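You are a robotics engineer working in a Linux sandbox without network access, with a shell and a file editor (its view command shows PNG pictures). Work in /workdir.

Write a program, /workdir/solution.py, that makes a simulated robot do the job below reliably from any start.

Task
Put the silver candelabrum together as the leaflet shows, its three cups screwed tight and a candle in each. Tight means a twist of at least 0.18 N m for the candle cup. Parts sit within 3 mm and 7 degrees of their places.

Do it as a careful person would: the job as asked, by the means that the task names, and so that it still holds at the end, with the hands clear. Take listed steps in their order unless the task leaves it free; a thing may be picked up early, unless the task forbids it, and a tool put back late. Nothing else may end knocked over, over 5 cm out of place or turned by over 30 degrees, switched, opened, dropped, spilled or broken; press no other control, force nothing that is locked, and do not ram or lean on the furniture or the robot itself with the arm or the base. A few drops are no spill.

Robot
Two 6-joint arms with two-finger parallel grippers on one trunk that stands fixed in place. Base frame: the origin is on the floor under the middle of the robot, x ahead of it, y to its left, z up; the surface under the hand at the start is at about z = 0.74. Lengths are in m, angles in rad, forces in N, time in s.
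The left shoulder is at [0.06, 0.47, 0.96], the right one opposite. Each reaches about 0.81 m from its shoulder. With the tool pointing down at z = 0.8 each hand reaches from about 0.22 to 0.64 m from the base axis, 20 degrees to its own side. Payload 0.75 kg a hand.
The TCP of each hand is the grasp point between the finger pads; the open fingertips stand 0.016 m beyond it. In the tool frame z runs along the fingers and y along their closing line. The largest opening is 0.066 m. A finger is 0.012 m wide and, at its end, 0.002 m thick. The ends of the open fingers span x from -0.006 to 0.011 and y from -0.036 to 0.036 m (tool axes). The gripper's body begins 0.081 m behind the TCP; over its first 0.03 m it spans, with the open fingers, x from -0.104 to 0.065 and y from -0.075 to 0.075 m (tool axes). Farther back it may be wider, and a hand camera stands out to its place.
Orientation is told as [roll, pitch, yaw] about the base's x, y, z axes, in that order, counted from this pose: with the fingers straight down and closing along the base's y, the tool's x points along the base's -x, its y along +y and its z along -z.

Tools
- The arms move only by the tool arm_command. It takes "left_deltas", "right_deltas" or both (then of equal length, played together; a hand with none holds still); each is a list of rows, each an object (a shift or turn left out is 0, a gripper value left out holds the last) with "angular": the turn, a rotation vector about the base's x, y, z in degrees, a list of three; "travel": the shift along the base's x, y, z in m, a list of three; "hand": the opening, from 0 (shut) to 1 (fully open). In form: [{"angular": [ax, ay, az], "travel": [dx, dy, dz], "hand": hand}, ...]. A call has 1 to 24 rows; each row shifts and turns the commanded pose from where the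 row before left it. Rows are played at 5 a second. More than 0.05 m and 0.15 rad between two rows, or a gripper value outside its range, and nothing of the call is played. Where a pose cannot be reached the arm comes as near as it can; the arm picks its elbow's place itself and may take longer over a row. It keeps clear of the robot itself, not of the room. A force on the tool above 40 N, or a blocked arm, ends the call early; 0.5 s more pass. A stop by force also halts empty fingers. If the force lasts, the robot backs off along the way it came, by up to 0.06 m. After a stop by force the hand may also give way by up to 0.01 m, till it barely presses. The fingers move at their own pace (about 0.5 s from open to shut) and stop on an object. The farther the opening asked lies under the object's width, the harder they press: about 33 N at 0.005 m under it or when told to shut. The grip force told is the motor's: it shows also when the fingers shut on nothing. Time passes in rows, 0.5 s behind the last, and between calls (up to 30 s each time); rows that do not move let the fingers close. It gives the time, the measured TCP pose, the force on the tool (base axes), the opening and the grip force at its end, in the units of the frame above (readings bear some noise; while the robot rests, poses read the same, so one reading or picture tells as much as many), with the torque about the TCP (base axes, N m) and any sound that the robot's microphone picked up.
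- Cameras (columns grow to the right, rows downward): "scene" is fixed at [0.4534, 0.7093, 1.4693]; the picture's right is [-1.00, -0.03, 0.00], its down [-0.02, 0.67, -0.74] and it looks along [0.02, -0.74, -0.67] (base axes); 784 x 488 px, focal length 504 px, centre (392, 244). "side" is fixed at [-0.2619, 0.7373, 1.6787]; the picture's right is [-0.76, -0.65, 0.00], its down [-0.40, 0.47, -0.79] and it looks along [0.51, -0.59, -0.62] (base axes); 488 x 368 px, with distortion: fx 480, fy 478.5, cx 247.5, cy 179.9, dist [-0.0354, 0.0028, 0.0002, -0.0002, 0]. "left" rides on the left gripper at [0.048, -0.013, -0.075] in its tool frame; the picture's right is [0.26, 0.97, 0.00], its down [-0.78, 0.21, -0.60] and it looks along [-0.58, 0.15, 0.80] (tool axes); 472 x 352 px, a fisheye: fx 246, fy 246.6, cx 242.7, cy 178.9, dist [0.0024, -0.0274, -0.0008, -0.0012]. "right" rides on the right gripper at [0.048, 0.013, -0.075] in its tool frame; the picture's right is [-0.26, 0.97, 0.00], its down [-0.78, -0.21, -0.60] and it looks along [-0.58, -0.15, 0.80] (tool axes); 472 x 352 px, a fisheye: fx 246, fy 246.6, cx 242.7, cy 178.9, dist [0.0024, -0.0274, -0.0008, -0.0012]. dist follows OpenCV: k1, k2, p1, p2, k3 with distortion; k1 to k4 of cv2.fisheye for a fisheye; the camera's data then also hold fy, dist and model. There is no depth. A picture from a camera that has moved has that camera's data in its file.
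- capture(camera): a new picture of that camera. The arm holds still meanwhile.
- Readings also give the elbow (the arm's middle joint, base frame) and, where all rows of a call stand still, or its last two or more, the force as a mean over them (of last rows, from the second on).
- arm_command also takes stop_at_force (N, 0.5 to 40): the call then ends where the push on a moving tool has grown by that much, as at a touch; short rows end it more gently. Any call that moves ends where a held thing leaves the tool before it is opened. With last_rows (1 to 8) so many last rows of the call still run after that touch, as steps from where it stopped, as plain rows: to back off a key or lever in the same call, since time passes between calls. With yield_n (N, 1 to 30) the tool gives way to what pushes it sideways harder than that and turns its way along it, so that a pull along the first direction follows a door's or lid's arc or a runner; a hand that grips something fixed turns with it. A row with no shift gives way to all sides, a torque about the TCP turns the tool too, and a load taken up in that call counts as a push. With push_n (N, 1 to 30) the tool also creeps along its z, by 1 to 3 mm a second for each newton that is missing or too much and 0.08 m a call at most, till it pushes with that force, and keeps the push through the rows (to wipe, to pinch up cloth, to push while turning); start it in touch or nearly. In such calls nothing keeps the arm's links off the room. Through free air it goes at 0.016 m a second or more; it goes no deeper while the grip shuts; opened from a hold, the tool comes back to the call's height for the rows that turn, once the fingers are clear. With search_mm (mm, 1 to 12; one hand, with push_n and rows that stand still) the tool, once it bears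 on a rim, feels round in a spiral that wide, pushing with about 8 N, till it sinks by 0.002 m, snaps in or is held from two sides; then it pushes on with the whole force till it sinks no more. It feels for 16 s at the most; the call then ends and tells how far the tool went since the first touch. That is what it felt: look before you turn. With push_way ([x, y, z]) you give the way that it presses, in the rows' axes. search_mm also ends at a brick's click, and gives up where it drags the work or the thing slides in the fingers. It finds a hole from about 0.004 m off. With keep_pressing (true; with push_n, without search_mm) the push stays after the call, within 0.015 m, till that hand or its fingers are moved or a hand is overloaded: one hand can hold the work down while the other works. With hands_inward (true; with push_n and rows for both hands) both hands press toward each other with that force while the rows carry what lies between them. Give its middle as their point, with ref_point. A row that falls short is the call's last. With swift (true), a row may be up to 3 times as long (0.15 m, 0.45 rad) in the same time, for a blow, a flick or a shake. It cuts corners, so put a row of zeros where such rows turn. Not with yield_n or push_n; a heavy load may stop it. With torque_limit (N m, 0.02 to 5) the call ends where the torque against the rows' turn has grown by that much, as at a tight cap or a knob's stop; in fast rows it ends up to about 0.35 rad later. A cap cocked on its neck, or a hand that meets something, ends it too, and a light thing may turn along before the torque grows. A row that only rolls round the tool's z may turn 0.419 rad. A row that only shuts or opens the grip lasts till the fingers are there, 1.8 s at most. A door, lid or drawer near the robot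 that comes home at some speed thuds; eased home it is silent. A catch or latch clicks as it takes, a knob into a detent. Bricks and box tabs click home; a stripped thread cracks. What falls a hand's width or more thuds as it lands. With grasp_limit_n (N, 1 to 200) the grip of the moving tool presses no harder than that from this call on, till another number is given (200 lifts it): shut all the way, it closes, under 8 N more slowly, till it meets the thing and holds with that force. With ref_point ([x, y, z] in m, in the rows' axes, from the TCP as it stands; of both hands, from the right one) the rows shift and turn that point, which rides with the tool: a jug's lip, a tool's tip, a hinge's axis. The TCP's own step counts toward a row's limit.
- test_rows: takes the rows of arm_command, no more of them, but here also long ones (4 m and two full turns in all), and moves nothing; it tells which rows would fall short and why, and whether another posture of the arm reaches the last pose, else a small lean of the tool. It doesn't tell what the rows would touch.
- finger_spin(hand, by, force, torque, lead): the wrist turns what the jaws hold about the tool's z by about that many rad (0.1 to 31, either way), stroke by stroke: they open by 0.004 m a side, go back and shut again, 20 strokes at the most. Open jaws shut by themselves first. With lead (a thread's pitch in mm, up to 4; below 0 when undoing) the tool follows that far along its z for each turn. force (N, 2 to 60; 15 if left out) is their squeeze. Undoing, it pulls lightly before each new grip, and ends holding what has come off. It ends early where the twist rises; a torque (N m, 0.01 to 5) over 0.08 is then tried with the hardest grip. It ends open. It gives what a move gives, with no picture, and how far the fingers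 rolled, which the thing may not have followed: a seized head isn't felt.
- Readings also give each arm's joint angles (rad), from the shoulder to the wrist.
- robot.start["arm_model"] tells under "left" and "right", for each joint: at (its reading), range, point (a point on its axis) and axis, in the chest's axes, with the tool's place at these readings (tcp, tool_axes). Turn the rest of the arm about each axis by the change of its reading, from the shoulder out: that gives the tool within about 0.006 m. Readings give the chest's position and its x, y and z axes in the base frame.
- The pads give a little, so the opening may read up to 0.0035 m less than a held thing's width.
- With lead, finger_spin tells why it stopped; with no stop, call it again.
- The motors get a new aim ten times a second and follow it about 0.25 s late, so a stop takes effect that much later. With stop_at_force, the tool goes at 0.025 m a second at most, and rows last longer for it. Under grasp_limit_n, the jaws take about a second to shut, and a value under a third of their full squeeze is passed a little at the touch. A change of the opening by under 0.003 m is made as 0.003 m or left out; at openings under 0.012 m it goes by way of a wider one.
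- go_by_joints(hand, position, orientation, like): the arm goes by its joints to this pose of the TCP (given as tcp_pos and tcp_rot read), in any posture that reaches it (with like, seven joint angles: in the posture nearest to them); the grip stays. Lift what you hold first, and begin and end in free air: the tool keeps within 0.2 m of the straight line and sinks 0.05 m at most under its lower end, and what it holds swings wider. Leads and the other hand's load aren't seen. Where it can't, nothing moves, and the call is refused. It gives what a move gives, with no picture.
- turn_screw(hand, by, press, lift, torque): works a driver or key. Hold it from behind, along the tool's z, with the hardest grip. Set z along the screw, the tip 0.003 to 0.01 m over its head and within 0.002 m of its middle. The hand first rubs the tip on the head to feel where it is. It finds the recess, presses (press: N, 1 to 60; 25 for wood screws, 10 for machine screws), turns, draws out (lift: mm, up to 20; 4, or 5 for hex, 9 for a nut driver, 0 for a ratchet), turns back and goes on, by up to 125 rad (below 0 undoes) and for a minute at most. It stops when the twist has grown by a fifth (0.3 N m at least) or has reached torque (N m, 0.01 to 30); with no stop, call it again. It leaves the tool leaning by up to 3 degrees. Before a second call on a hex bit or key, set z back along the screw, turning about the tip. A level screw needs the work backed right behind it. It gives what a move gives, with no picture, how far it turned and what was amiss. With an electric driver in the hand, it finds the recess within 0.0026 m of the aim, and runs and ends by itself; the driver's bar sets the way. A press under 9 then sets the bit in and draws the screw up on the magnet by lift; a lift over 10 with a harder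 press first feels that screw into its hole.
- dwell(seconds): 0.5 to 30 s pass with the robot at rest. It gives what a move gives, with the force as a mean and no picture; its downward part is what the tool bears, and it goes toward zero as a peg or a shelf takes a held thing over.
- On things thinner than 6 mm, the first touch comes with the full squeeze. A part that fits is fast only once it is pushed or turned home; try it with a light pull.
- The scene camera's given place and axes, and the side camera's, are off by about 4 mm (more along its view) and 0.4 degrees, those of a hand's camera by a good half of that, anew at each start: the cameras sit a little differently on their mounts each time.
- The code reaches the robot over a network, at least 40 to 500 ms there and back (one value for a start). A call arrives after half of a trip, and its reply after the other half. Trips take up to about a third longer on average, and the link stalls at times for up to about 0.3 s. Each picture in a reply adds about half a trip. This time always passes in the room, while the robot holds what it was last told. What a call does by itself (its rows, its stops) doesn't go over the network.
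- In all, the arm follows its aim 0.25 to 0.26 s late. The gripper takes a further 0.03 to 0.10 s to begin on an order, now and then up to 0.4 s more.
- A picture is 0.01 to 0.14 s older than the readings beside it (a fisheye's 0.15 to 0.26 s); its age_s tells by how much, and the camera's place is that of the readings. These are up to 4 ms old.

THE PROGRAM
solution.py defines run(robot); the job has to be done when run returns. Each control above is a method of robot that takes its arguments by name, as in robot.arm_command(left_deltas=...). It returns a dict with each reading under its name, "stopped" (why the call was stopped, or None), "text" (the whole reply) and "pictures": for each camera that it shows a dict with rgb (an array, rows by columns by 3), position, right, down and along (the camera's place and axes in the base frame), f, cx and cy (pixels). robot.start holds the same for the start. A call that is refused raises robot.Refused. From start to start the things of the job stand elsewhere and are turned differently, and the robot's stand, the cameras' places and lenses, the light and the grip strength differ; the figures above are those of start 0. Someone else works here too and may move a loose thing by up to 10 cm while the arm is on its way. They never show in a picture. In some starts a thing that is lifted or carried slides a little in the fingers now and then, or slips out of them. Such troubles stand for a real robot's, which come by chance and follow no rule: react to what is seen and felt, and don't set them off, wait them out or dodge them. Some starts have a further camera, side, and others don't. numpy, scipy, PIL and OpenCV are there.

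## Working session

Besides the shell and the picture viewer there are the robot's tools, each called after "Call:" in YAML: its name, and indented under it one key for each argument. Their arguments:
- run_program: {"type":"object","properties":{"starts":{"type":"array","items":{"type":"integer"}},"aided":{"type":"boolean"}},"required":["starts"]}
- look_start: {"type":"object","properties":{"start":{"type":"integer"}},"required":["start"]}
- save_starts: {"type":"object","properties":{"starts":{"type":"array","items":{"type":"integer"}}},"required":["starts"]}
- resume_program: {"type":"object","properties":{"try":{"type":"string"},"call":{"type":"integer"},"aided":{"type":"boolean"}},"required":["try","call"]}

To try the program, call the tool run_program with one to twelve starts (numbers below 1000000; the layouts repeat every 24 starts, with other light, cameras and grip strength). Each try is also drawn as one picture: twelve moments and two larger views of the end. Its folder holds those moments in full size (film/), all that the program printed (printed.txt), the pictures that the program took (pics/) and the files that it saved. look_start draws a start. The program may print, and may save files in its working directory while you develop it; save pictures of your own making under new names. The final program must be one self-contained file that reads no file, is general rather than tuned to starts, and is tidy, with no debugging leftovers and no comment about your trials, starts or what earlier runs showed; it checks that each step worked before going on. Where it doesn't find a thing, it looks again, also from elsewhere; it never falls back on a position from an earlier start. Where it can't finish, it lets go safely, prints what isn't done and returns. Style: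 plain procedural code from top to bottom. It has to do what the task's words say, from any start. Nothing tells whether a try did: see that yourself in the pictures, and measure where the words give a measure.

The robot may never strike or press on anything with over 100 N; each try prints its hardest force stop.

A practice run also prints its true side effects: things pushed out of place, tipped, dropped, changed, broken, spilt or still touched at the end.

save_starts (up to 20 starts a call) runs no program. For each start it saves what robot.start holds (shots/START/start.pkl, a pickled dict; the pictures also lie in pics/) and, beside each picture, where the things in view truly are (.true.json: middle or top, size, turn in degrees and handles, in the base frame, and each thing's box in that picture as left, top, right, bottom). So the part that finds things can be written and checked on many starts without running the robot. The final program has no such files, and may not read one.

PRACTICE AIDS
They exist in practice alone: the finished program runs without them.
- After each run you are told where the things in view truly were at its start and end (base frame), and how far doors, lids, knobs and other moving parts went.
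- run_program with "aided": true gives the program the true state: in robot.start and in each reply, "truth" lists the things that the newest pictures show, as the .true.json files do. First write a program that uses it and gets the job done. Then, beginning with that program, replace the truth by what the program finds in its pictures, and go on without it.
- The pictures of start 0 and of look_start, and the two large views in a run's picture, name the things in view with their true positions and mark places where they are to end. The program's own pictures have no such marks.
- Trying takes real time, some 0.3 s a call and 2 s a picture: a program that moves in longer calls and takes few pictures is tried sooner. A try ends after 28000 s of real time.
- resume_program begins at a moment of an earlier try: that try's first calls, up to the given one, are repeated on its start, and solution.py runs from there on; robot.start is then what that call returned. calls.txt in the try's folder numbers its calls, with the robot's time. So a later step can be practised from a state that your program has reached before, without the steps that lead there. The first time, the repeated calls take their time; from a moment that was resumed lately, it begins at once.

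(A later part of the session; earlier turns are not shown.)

Call:
run_program:
  starts: [162,141,143,144,146,156]

```text
start 162: the program ran to its end; ended at 1644 s after 922 calls; force stops 0; side effects: none; picture: runs/044_start162/film.png
truly, at the start (base frame, m): candelabrum foot middle [0.493, 0.007, 0.822], turned -84.0 degrees; reel collar middle [0.468, 0.171, 0.748], turned -151.0 degrees; fluted stem middle [0.375, -0.084, 0.764], turned 39.0 degrees; gilt knop middle [0.429, 0.292, 0.749], turned 173.0 degrees; silver branch middle [0.586, 0.315, 0.753], turned 128.0 degrees; plain riser middle [0.427, 0.237, 0.753], turned -2.0 degrees; drip pan middle [0.608, -0.043, 0.745], turned -2.0 degrees; gilt nozzle middle [0.325, -0.387, 0.751], turned -96.0 degrees; red candle middle [0.555, 0.148, 0.779], turned -102.0 degrees; drip pan middle [0.463, -0.118, 0.745], turned 180.0 degrees; gilt nozzle middle [0.625, -0.115, 0.751], turned -108.0 degrees; red candle middle [0.367, -0.234, 0.779], turned -17.0 degrees; drip pan middle [0.54, -0.426, 0.745], turned -107.0 degrees; gilt nozzle middle [0.533, -0.131, 0.751], turned -47.0 degrees; red candle middle [0.67, -0.278, 0.779], turned 61.0 degrees; candle cup middle [0.388, -0.289, 0.758], turned 36.0 degrees
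truly, at the end (base frame, m): candelabrum foot middle [0.369, -0.072, 0.822], turned -55.0 degrees; reel collar middle [0.369, -0.072, 0.774], turned 104.0 degrees; fluted stem middle [0.369, -0.072, 0.806], turned -87.0 degrees; gilt knop middle [0.369, -0.072, 0.839], turned -127.0 degrees; silver branch middle [0.369, -0.072, 0.856], turned 145.0 degrees; plain riser middle [0.369, -0.072, 0.879], turned -110.0 degrees; drip pan middle [0.451, -0.129, 0.875], turned 87.0 degrees; gilt nozzle middle [0.369, -0.073, 0.925], turned -156.0 degrees; red candle middle [0.286, -0.016, 0.924], turned -132.0 degrees; drip pan middle [0.369, -0.073, 0.897], turned -75.0 degrees; gilt nozzle middle [0.286, -0.016, 0.903], turned -153.0 degrees; red candle middle [0.369, -0.073, 0.946], turned -108.0 degrees; drip pan middle [0.287, -0.016, 0.875], turned -33.0 degrees; gilt nozzle middle [0.451, -0.129, 0.903], turned -62.0 degrees; red candle middle [0.451, -0.129, 0.924], turned 167.0 degrees; candle cup middle [0.287, -0.015, 0.89], turned 117.0 degrees
Mounted: collar on socket 0
Mounted: stem on socket 0
Mounted: knop on socket 0
Mounted: branch on socket 0
Mounted: riser on socket 0
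Mounted: pan on socket 0
Mounted: pan on socket 1
Starting over: the pan isn't where it was
Mounted: pan on socket 2
Tight: cup on socket 0, twist read 0.31 N m
Mounted: cup on socket 0
Tight: cup on socket 1, twist read 0.36 N m
Mounted: cup on socket 1
Tight: cup on socket 2, twist read 0.42 N m
Mounted: cup on socket 2
Mounted: nozzle on socket 0
Mounted: nozzle on socket 1
Mounted: nozzle on socket 2
Mounted: candle on socket 0
Mounted: candle on socket 1
Mounted: candle on socket 2

start 141: the program ran to its end; ended at 1799 s after 816 calls; force stops 0; side effects: none; picture: runs/044_start141/film.png
truly, at the start (base frame, m): candelabrum foot middle [0.581, 0.081, 0.822], turned 92.0 degrees; reel collar middle [0.494, 0.198, 0.748], turned 156.0 degrees; fluted stem middle [0.36, 0.53, 0.764], turned -126.0 degrees; gilt knop middle [0.309, 0.447, 0.749], turned -22.0 degrees; silver branch middle [0.573, 0.441, 0.753], turned -49.0 degrees; plain riser middle [0.482, 0.008, 0.753], turned -35.0 degrees; drip pan middle [0.406, -0.024, 0.745], turned -124.0 degrees; gilt nozzle middle [0.336, 0.257, 0.751], turned 155.0 degrees; red candle middle [0.51, -0.258, 0.779], turned -108.0 degrees; drip pan middle [0.32, 0.133, 0.745], turned -113.0 degrees; gilt nozzle middle [0.437, -0.229, 0.751], turned -119.0 degrees; red candle middle [0.56, -0.14, 0.779], turned -36.0 degrees; drip pan middle [0.613, -0.305, 0.745], turned 38.0 degrees; gilt nozzle middle [0.326, -0.322, 0.751], turned 86.0 degrees; red candle middle [0.5, -0.111, 0.779], turned 35.0 degrees; candle cup middle [0.445, 0.128, 0.758], turned -62.0 degrees
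truly, at the end (base frame, m): candelabrum foot middle [0.379, -0.065, 0.822], turned 72.0 degrees; reel collar middle [0.379, -0.066, 0.774], turned -156.0 degrees; fluted stem middle [0.379, -0.066, 0.806], turned -2.0 degrees; gilt knop middle [0.379, -0.065, 0.839], turned 129.0 degrees; silver branch middle [0.379, -0.065, 0.856], turned -93.0 degrees; plain riser middle [0.379, -0.065, 0.879], turned -171.0 degrees; drip pan middle [0.374, -0.165, 0.875], turned -1.0 degrees; gilt nozzle middle [0.336, 0.257, 0.751], turned 155.0 degrees; red candle middle [0.51, -0.258, 0.779], turned -108.0 degrees; drip pan middle [0.384, 0.036, 0.875], turned -23.0 degrees; gilt nozzle middle [0.437, -0.229, 0.751], turned -119.0 degrees; red candle middle [0.437, -0.404, 0.779], turned -140.0 degrees; drip pan middle [0.379, -0.065, 0.897], turned 37.0 degrees; gilt nozzle middle [0.326, -0.322, 0.751], turned 86.0 degrees; red candle middle [0.545, -0.437, 0.779], turned 95.0 degrees; candle cup middle [0.445, 0.128, 0.758], turned -62.0 degrees
Starting over: stopped in row 7 (right hand): the held thing left the tool; the commanded pose is now the measured one
Starting over: the collar isn't where it was
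Mounted: collar on socket 0
Mounted: stem on socket 0
Mounted: knop on socket 0
Mounted: branch on socket 0
Mounted: riser on socket 0
Mounted: pan on socket 0
Mounted: pan on socket 1
Mounted: pan on socket 2
Starting over: a cup is missing or out of reach
Starting over: a cup is missing or out of reach
Starting over: a cup is missing or out of reach
Starting over: a cup is missing or out of reach
Not mounted: ['cup', 'cup', 'cup', 'nozzle', 'nozzle', 'nozzle', 'candle', 'candle', 'candle'] - cups not tight: 3

start 143: the program ran to its end; ended at 2067 s after 994 calls; force stops 0; side effects: none; picture: runs/044_start143/film.png
truly, at the start (base frame, m): candelabrum foot middle [0.516, 0.0, 0.822], turned -93.0 degrees; reel collar middle [0.405, 0.145, 0.748], turned -39.0 degrees; fluted stem middle [0.363, 0.055, 0.764], turned 8.0 degrees; gilt knop middle [0.358, 0.348, 0.749], turned 177.0 degrees; silver branch middle [0.468, 0.401, 0.753], turned 96.0 degrees; plain riser middle [0.387, -0.018, 0.753], turned 106.0 degrees; drip pan middle [0.321, -0.104, 0.745], turned 165.0 degrees; gilt nozzle middle [0.522, 0.166, 0.751], turned -63.0 degrees; red candle middle [0.742, -0.349, 0.779], turned 177.0 degrees; drip pan middle [0.401, -0.175, 0.745], turned 3.0 degrees; gilt nozzle middle [0.343, -0.293, 0.751], turned -59.0 degrees; red candle middle [0.308, -0.011, 0.779], turned 144.0 degrees; drip pan middle [0.408, -0.446, 0.745], turned 40.0 degrees; gilt nozzle middle [0.325, -0.184, 0.751], turned 85.0 degrees; red candle middle [0.528, -0.184, 0.779], turned 4.0 degrees; candle cup middle [0.648, 0.049, 0.758], turned 73.0 degrees
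truly, at the end (base frame, m): candelabrum foot middle [0.357, -0.073, 0.822], turned -46.0 degrees; reel collar middle [0.357, -0.074, 0.774], turned -17.0 degrees; fluted stem middle [0.357, -0.074, 0.806], turned -101.0 degrees; gilt knop middle [0.357, -0.074, 0.839], turned -125.0 degrees; silver branch middle [0.357, -0.074, 0.856], turned -32.0 degrees; plain riser middle [0.357, -0.074, 0.879], turned 121.0 degrees; drip pan middle [0.273, -0.021, 0.875], turned 89.0 degrees; gilt nozzle middle [0.271, -0.021, 0.903], turned -140.0 degrees; red candle middle [0.442, -0.128, 0.924], turned -108.0 degrees; drip pan middle [0.441, -0.127, 0.875], turned -74.0 degrees; gilt nozzle middle [0.357, -0.074, 0.925], turned 118.0 degrees; red candle middle [0.271, -0.021, 0.924], turned -4.0 degrees; drip pan middle [0.356, -0.074, 0.897], turned 146.0 degrees; gilt nozzle middle [0.442, -0.128, 0.903], turned 71.0 degrees; red candle middle [0.357, -0.074, 0.946], turned -27.0 degrees; candle cup middle [0.272, -0.021, 0.89], turned -141.0 degrees
Mounted: collar on socket 0
Mounted: stem on socket 0
Mounted: knop on socket 0
Mounted: branch on socket 0
Mounted: riser on socket 0
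Mounted: pan on socket 0
Mounted: pan on socket 1
Mounted: pan on socket 2
Tight: cup on socket 0, twist read 0.31 N m
Mounted: cup on socket 0
Tight: cup on socket 1, twist read 0.36 N m
Mounted: cup on socket 1
Tight: cup on socket 2, twist read 0.31 N m
Mounted: cup on socket 2
Mounted: nozzle on socket 0
Mounted: nozzle on socket 1
Mounted: nozzle on socket 2
Mounted: candle on socket 0
Mounted: candle on socket 1
Mounted: candle on socket 2

start 144: the program ran to its end; ended at 2756 s after 1423 calls; force stops 1, the hardest at 42 N; side effects: none; picture: runs/044_start144/film.png
truly, at the start (base frame, m): candelabrum foot middle [0.458, -0.026, 0.822], turned 48.0 degrees; reel collar middle [0.467, 0.201, 0.748], turned -30.0 degrees; fluted stem middle [0.399, 0.108, 0.764], turned -119.0 degrees; gilt knop middle [0.617, 0.115, 0.749], turned 125.0 degrees; silver branch middle [0.533, 0.323, 0.753], turned 5.0 degrees; plain riser middle [0.542, 0.123, 0.753], turned 148.0 degrees; drip pan middle [0.298, -0.101, 0.745], turned 4.0 degrees; gilt nozzle middle [0.32, 0.015, 0.751], turned 147.0 degrees; red candle middle [0.528, -0.302, 0.779], turned -95.0 degrees; drip pan middle [0.331, -0.269, 0.745], turned -71.0 degrees; gilt nozzle middle [0.471, -0.214, 0.751], turned -25.0 degrees; red candle middle [0.452, -0.359, 0.779], turned 4.0 degrees; drip pan middle [0.35, -0.384, 0.745], turned -87.0 degrees; gilt nozzle middle [0.498, -0.408, 0.751], turned 83.0 degrees; red candle middle [0.615, -0.005, 0.779], turned -133.0 degrees; candle cup middle [0.629, -0.116, 0.758], turned 174.0 degrees
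truly, at the end (base frame, m): candelabrum foot middle [0.373, -0.082, 0.822], turned 60.0 degrees; reel collar middle [0.373, -0.082, 0.774], turned -101.0 degrees; fluted stem middle [0.373, -0.082, 0.806], turned -56.0 degrees; gilt knop middle [0.373, -0.082, 0.839], turned 120.0 degrees; silver branch middle [0.373, -0.082, 0.856], turned -39.0 degrees; plain riser middle [0.373, -0.082, 0.879], turned 70.0 degrees; drip pan middle [0.452, -0.145, 0.875], turned -33.0 degrees; gilt nozzle middle [0.373, -0.083, 0.925], turned -161.0 degrees; red candle middle [0.372, -0.082, 0.946], turned 3.0 degrees; drip pan middle [0.295, -0.02, 0.875], turned 162.0 degrees; gilt nozzle middle [0.294, -0.019, 0.903], turned -69.0 degrees; red candle middle [0.451, -0.145, 0.924], turned -86.0 degrees; drip pan middle [0.373, -0.082, 0.897], turned 14.0 degrees; gilt nozzle middle [0.451, -0.145, 0.903], turned 23.0 degrees; red candle middle [0.294, -0.019, 0.924], turned -116.0 degrees; candle cup middle [0.451, -0.145, 0.89], turned 63.0 degrees
Mounted: collar on socket 0
Mounted: stem on socket 0
Mounted: knop on socket 0
Starting over: stopped in row 9 (left hand): the held thing left the tool; the commanded pose is now the measured one
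Starting over: stopped in row 9 (left hand): the held thing left the tool; the commanded pose is now the measured one
Mounted: branch on socket 0
Mounted: riser on socket 0
Mounted: pan on socket 0
Mounted: pan on socket 1
Mounted: pan on socket 2
Tight: cup on socket 0, twist read 0.30 N m
Mounted: cup on socket 0
Tight: cup on socket 1, twist read 0.40 N m
Mounted: cup on socket 1
Tight: cup on socket 2, twist read 0.33 N m
Mounted: cup on socket 2
Mounted: nozzle on socket 0
Starting over: the nozzle won't go on
Starting over: stopped in row 7 (right hand): the force on the tool passed its limit at 42 N (the readings are from after the stop); the commanded pose is now the measured one
Mounted: nozzle on socket 1
Mounted: nozzle on socket 2
Mounted: candle on socket 0
Starting over: the place for the candle isn't where it was
Mounted: candle on socket 1
Mounted: candle on socket 2

start 146: the program ran to its end; ended at 1859 s after 1029 calls; force stops 0; side effects: none; picture: runs/044_start146/film.png
truly, at the start (base frame, m): candelabrum foot middle [0.551, 0.002, 0.822], turned -67.0 degrees; reel collar middle [0.316, 0.016, 0.748], turned -160.0 degrees; fluted stem middle [0.348, 0.206, 0.764], turned 148.0 degrees; gilt knop middle [0.661, 0.122, 0.749], turned -152.0 degrees; silver branch middle [0.487, 0.28, 0.754], turned 107.0 degrees; plain riser middle [0.461, -0.188, 0.753], turned -177.0 degrees; drip pan middle [0.385, -0.51, 0.745], turned -38.0 degrees; gilt nozzle middle [0.41, 0.042, 0.751], turned -35.0 degrees; red candle middle [0.691, -0.402, 0.779], turned -111.0 degrees; drip pan middle [0.477, -0.472, 0.745], turned 143.0 degrees; gilt nozzle middle [0.703, -0.301, 0.751], turned 70.0 degrees; red candle middle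 [0.405, -0.396, 0.779], turned 91.0 degrees; drip pan middle [0.356, -0.13, 0.745], turned 163.0 degrees; gilt nozzle middle [0.334, -0.349, 0.751], turned 159.0 degrees; red candle middle [0.38, -0.261, 0.779], turned -71.0 degrees; candle cup middle [0.53, -0.146, 0.758], turned 168.0 degrees
truly, at the end (base frame, m): candelabrum foot middle [0.371, -0.083, 0.822], turned -100.0 degrees; reel collar middle [0.37, -0.083, 0.774], turned -175.0 degrees; fluted stem middle [0.37, -0.082, 0.806], turned -3.0 degrees; gilt knop middle [0.371, -0.082, 0.839], turned 174.0 degrees; silver branch middle [0.371, -0.082, 0.856], turned -20.0 degrees; plain riser middle [0.371, -0.082, 0.879], turned 88.0 degrees; drip pan middle [0.466, -0.116, 0.875], turned -69.0 degrees; gilt nozzle middle [0.37, -0.083, 0.925], turned -33.0 degrees; red candle middle [0.465, -0.116, 0.924], turned -6.0 degrees; drip pan middle [0.37, -0.082, 0.897], turned -66.0 degrees; gilt nozzle middle [0.465, -0.116, 0.903], turned 159.0 degrees; red candle middle [0.37, -0.083, 0.946], turned 0.0 degrees; drip pan middle [0.278, -0.049, 0.875], turned 178.0 degrees; gilt nozzle middle [0.277, -0.049, 0.903], turned -52.0 degrees; red candle middle [0.276, -0.049, 0.924], turned 50.0 degrees; candle cup middle [0.465, -0.116, 0.89], turned -1.0 degrees
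Starting over: the foot isn't where it was slid to
Mounted: collar on socket 0
Mounted: stem on socket 0
Mounted: knop on socket 0
Starting over: the fingers cover the branch's bore
Mounted: branch on socket 0
Mounted: riser on socket 0
Mounted: pan on socket 0
Mounted: pan on socket 1
Mounted: pan on socket 2
Tight: cup on socket 0, twist read 0.31 N m
Mounted: cup on socket 0
Tight: cup on socket 1, twist read 0.40 N m
Mounted: cup on socket 1
Tight: cup on socket 2, twist read 0.42 N m
Mounted: cup on socket 2
Mounted: nozzle on socket 0
Mounted: nozzle on socket 1
Mounted: nozzle on socket 2
Mounted: candle on socket 0
Mounted: candle on socket 1
Mounted: candle on socket 2

start 156: the program ran to its end; ended at 3869 s after 1795 calls; force stops 0; side effects: none; picture: runs/044_start156/film.png
truly, at the start (base frame, m): candelabrum foot middle [0.562, 0.117, 0.822], turned 7.0 degrees; reel collar middle [0.364, 0.027, 0.748], turned -178.0 degrees; fluted stem middle [0.533, 0.486, 0.764], turned 4.0 degrees; gilt knop middle [0.573, 0.237, 0.749], turned -63.0 degrees; silver branch middle [0.558, 0.266, 0.753], turned -6.0 degrees; plain riser middle [0.455, -0.008, 0.753], turned -41.0 degrees; drip pan middle [0.351, -0.28, 0.745], turned -82.0 degrees; gilt nozzle middle [0.407, 0.16, 0.751], turned -127.0 degrees; red candle middle [0.552, -0.026, 0.779], turned -152.0 degrees; drip pan middle [0.297, -0.176, 0.745], turned -157.0 degrees; gilt nozzle middle [0.391, -0.036, 0.751], turned 68.0 degrees; red candle middle [0.459, -0.312, 0.779], turned -166.0 degrees; drip pan middle [0.462, -0.208, 0.745], turned 94.0 degrees; gilt nozzle middle [0.644, -0.044, 0.751], turned 36.0 degrees; red candle middle [0.63, -0.21, 0.779],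 turned 33.0 degrees; candle cup middle [0.663, -0.131, 0.758], turned -167.0 degrees
truly, at the end (base frame, m): candelabrum foot middle [0.375, -0.1, 0.822], turned -34.0 degrees; reel collar middle [0.374, -0.1, 0.774], turned 111.0 degrees; fluted stem middle [0.375, -0.099, 0.806], turned -25.0 degrees; gilt knop middle [0.375, -0.1, 0.839], turned 115.0 degrees; silver branch middle [0.375, -0.1, 0.856], turned -48.0 degrees; plain riser middle [0.375, -0.1, 0.879], turned 56.0 degrees; drip pan middle [0.442, -0.174, 0.875], turned -3.0 degrees; gilt nozzle middle [0.407, 0.16, 0.751], turned -127.0 degrees; red candle middle [0.552, -0.026, 0.779], turned -152.0 degrees; drip pan middle [0.375, -0.1, 0.897], turned 2.0 degrees; gilt nozzle middle [0.375, -0.099, 0.925], turned -5.0 degrees; red candle middle [0.459, -0.312, 0.779], turned -166.0 degrees; drip pan middle [0.308, -0.026, 0.875], turned -4.0 degrees; gilt nozzle middle [0.646, -0.015, 0.751], turned 83.0 degrees; red candle middle [0.632, -0.21, 0.779], turned 36.0 degrees; candle cup middle [0.375, -0.1, 0.912], turned 154.0 degrees
Starting over: stopped in row 12 (right hand): the held thing left the tool; the commanded pose is now the measured one
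Starting over: stopped in row 7 (right hand): the held thing left the tool; the commanded pose is now the measured one
Starting over: the fingers didn't get the cup
Starting over: a pose was out of reach
Starting over: a pose was out of reach
Starting over: a pose was out of reach
Mounted: collar on socket 0
Mounted: stem on socket 0
Mounted: knop on socket 0
Mounted: branch on socket 0
Mounted: riser on socket 0
Mounted: pan on socket 0
Starting over: stopped in row 6 (right hand): the held thing left the tool; the commanded pose is now the measured one
Mounted: pan on socket 1
Mounted: pan on socket 2
Tight: cup on socket 0, twist read 0.31 N m
Mounted: cup on socket 0
Tight: cup on socket 1, twist read 0.46 N m
Mounted: cup on socket 1
Tight: cup on socket 2, twist read 0.32 N m
Mounted: cup on socket 2
Mounted: nozzle on socket 0
Starting over: a nozzle is missing or out of reach
Starting over: a nozzle is missing or out of reach
Starting over: a nozzle is missing or out of reach
Starting over: a nozzle is missing or out of reach
Not mounted: ['nozzle', 'nozzle', 'candle', 'candle', 'candle'] - cups not tight: 0
```

```bash
cd /workdir && ls runs/044_start141 runs/044_start156 && wc -l dev/src/*.py && cat dev/src/k_main.py
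```

```text
runs/044_start141:
calls.txt
film
film.png
pics
printed.txt
solution.py

runs/044_start156:
calls.txt
film
film.png
pics
printed.txt
solution.py
    50 dev/src/a_head.py
    75 dev/src/b_kin.py
   198 dev/src/c_move.py
    65 dev/src/d_see.py
    35 dev/src/dev_log.py
   217 dev/src/e_shape.py
   135 dev/src/f_survey.py
   273 dev/src/g_find.py
   164 dev/src/h_room.py
   416 dev/src/i_plan.py
   564 dev/src/j_act.py
   166 dev/src/k_main.py
  2358 total

# ---------------------------------------------------------------- the job

def places_left():
    return [(kind, index) for kind in ORDER for index in sockets(kind) if (kind, index) not in state["done"]]


def take_stock(views, foot, least):
    """Take over where the foot and the mounted branch now are, and find the loose parts. Returns the missing kinds."""
    site = spot(foot["p"], TABLE)
    state["foot"] = dict(foot, p=site)
    if "heading" in state:
        set_sockets(site, state["heading"])
    if ("branch", 0) in state["done"] + [state["unsure"]]:
        set_sockets(site, find_heading(best_views(views, site + UP * SEAT["branch"], 6))[0])
    wanted = Counter(kind for kind, _ in places_left())
    built = [state["foot"]] + [seated(*place) for place in state["done"] + [state["unsure"]] if place]
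    state["loose"] = find_parts([blanked(view, built) for view in views], wanted, least)
    for part, pan in itertools.product(state["loose"], state["corrected"]):
        if part["kind"] == "pan" and overlap(part, pan):
            part.update(pan)
    note("found", [(p["kind"], mm(p["p"])[:2].tolist(), round(float(p["axes"][2, 2]), 2), round(p["share"], 2)) for p in state["loose"] + [foot]])  # dev
    return list((wanted - Counter(part["kind"] for part in state["loose"])).elements())


def unsure_part_mounted(views):
    """Whether the part that was last put on its socket shows there, while the table doesn't plainly hold one too many."""
    kind, index = state["unsure"]
    on_table = sum(p["kind"] == kind and p["share"] > 0.78 * PLAIN[kind] for p in state["loose"])
    return on_table < sum(k == kind for k, _ in places_left()) and on_seat(best_views(views, seated(kind, index)["p"], 6), kind, index)


def look_around():
    """Survey the table and find the foot and the loose parts; what is missing is looked for again from elsewhere.

    A part that was last put on its socket counts as mounted if it shows there, or if it is nowhere on the table.
    """
    views, missing = [], None
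    tallest = max((seated(*place)["p"][2] + height(place[0]) for place in state["done"] + [state["unsure"]]
                   if place and place[0] != "branch"), default=0.0)
    for offset, least in (((0, 0, 0, 0, 0, 0), 0.7), ((-0.02, 0.04, 0.01, 15, 0, 0), 0.66), ((-0.01, 0.07, 0.02, -15, 0, 0), 0.62)):
        for arm in ARMS:
            views += survey(arm, np.array(offset) + [0, 0, max(tallest - 0.925, 0.0), 0, 0, 0])
        if not state["mat"]:
            for arm in ARMS:
                learn_mat(arm, [view for view in views if view["arm"] == arm])
            calibrate(views)
        for foot in find_parts(views, {"foot": 1}, least):
            missing = take_stock(views, foot, least)
            if state["unsure"] and unsure_part_mounted(views):
                count_as_mounted()
                missing = take_stock(views, foot, least)
        if missing == []:
            break
    if missing is None:
        raise RuntimeError("the foot isn't to be seen")
    if state["unsure"] and state["unsure"][0] in missing:
        count_as_mounted()
    if "room" not in state:
        map_room(views, state["loose"] + [state["foot"]])


def set_up_foot():
    """Slide the foot to a building site; it is too heavy to lift at arm's length."""
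    choose_site()
    note("site", mm(state["sockets"][0]), np.degrees(state["heading"]), state["busy"])  # dev
    for _ in range(14):
        if gap(state["foot"]["p"], state["sockets"][0]) < 0.025:
            set_sockets(state["foot"]["p"], state["heading"])
            return
        move = next_slide(state["foot"])
        if move is None:
            break
        move_part(*move)
    raise RuntimeError("the foot's way to the building site can't be cleared")


def clear_site():
    """Move the parts that are needed later out from under where the branch will be."""
    for _ in range(10):
        near = [p for p in state["loose"] if p["kind"] in ORDER[4:] and gap(p["p"], state["sockets"][0]) < SWEEP]
        move = next(filter(None, (next_relay(part, 0) for part in near)), None)
        if move is None:
            break
        move_part(*move)


def lay_out(kind):
    """Move the parts of a kind that can't go straight to their sockets to where they can. Returns the pairing."""
    for _ in range(8):
        pairs = assignment(kind)
        moves = (next_relay(part, index) or kind == "branch" and next_slide(part)
                 for part, index, plan in pairs if plan["total"] == np.inf)
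        move = next(filter(None, moves), None)
        if move is None:
            return pairs
        move_part(*move)
    return assignment(kind)


def assemble():
    """Mount what is left, in the leaflet's order."""
    for index in sockets("cup"):
        if ("cup", index) in state["done"] and index not in state["tight"]:
            retighten(index)
    square_up()
    if ("branch", 0) not in state["done"]:
        clear_site()
    for kind in dict.fromkeys(kind for kind, _ in places_left()):
        lay_out(kind)
    for kind, _ in places_left():
        pairs = lay_out(kind)
        if not pairs or pairs[0][2]["total"] == np.inf:
            raise RuntimeError("a " + kind + " is missing or out of reach")
        mount(*pairs[0])
        square_up()


def free_hand(arm):
    """Put back what a hand holds, or else loosen its fingers."""
    pick, state["holding"] = state["holding"], None
    if pick and opening(arm) > 0.005:
        pick["width"], lowest = opening(arm), carried(arm, pick["held"]["p"])[2]
        rise_to(arm, tool(arm)[0][2] + max(TABLE + ROD_TOP + 0.04 - lowest, 0.03))
        set_down(pick, *pick["source"])
    else:
        set_fingers(arm, max(opening(arm), min(state["open"], opening(arm) + 0.02)), 200)


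def make_safe():
    """After a mishap: put back what is held, free the fingers and park."""
    for arm in ARMS:
        take_over(arm)
    for arm in sorted(ARMS, key=lambda a: not state["holding"] or state["holding"]["arm"] != a):
        if np.abs(read_joints(arm) - parking(arm)).max() > 0.1:
            free_hand(arm)
            rise_to(arm, tool(arm)[0][2] + 0.06)
            rise_to(arm, 1.0)
            follow(arm, joint_line(arm, read_joints(arm), parking(arm)), OPEN)


def run(robot):
    state.clear()
    state.update(robot=robot, reply=robot.start, aim={}, mat={}, error={arm: np.zeros(17) for arm in ARMS},
                 pull={arm: np.array([STICTION, -STICTION]) for arm in ARMS}, holding=None, open=OPEN,
                 done=[], unsure=None, tight=set(), doubted=[], tried=[], corrected=[])
    complaints = []
    while len(complaints) < 16 and sum("missing" in complaint for complaint in complaints[-4:]) < 4:
        try:
            make_safe()
            look_around()
            if not state["done"]:
                set_up_foot()
            assemble()
            for arm in ARMS:
                park(arm)
            return
        except Exception as mishap:
            complaints.append(str(mishap))
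            print("Starting over:", mishap)
            note("MISHAP", traceback.format_exc())  # dev
    try:
        make_safe()
    except Exception as mishap:
        print("The hands aren't parked:", mishap)
    print("Not mounted:", [kind for kind, _ in places_left()], "- cups not tight:", 3 - len(state["tight"]))
```

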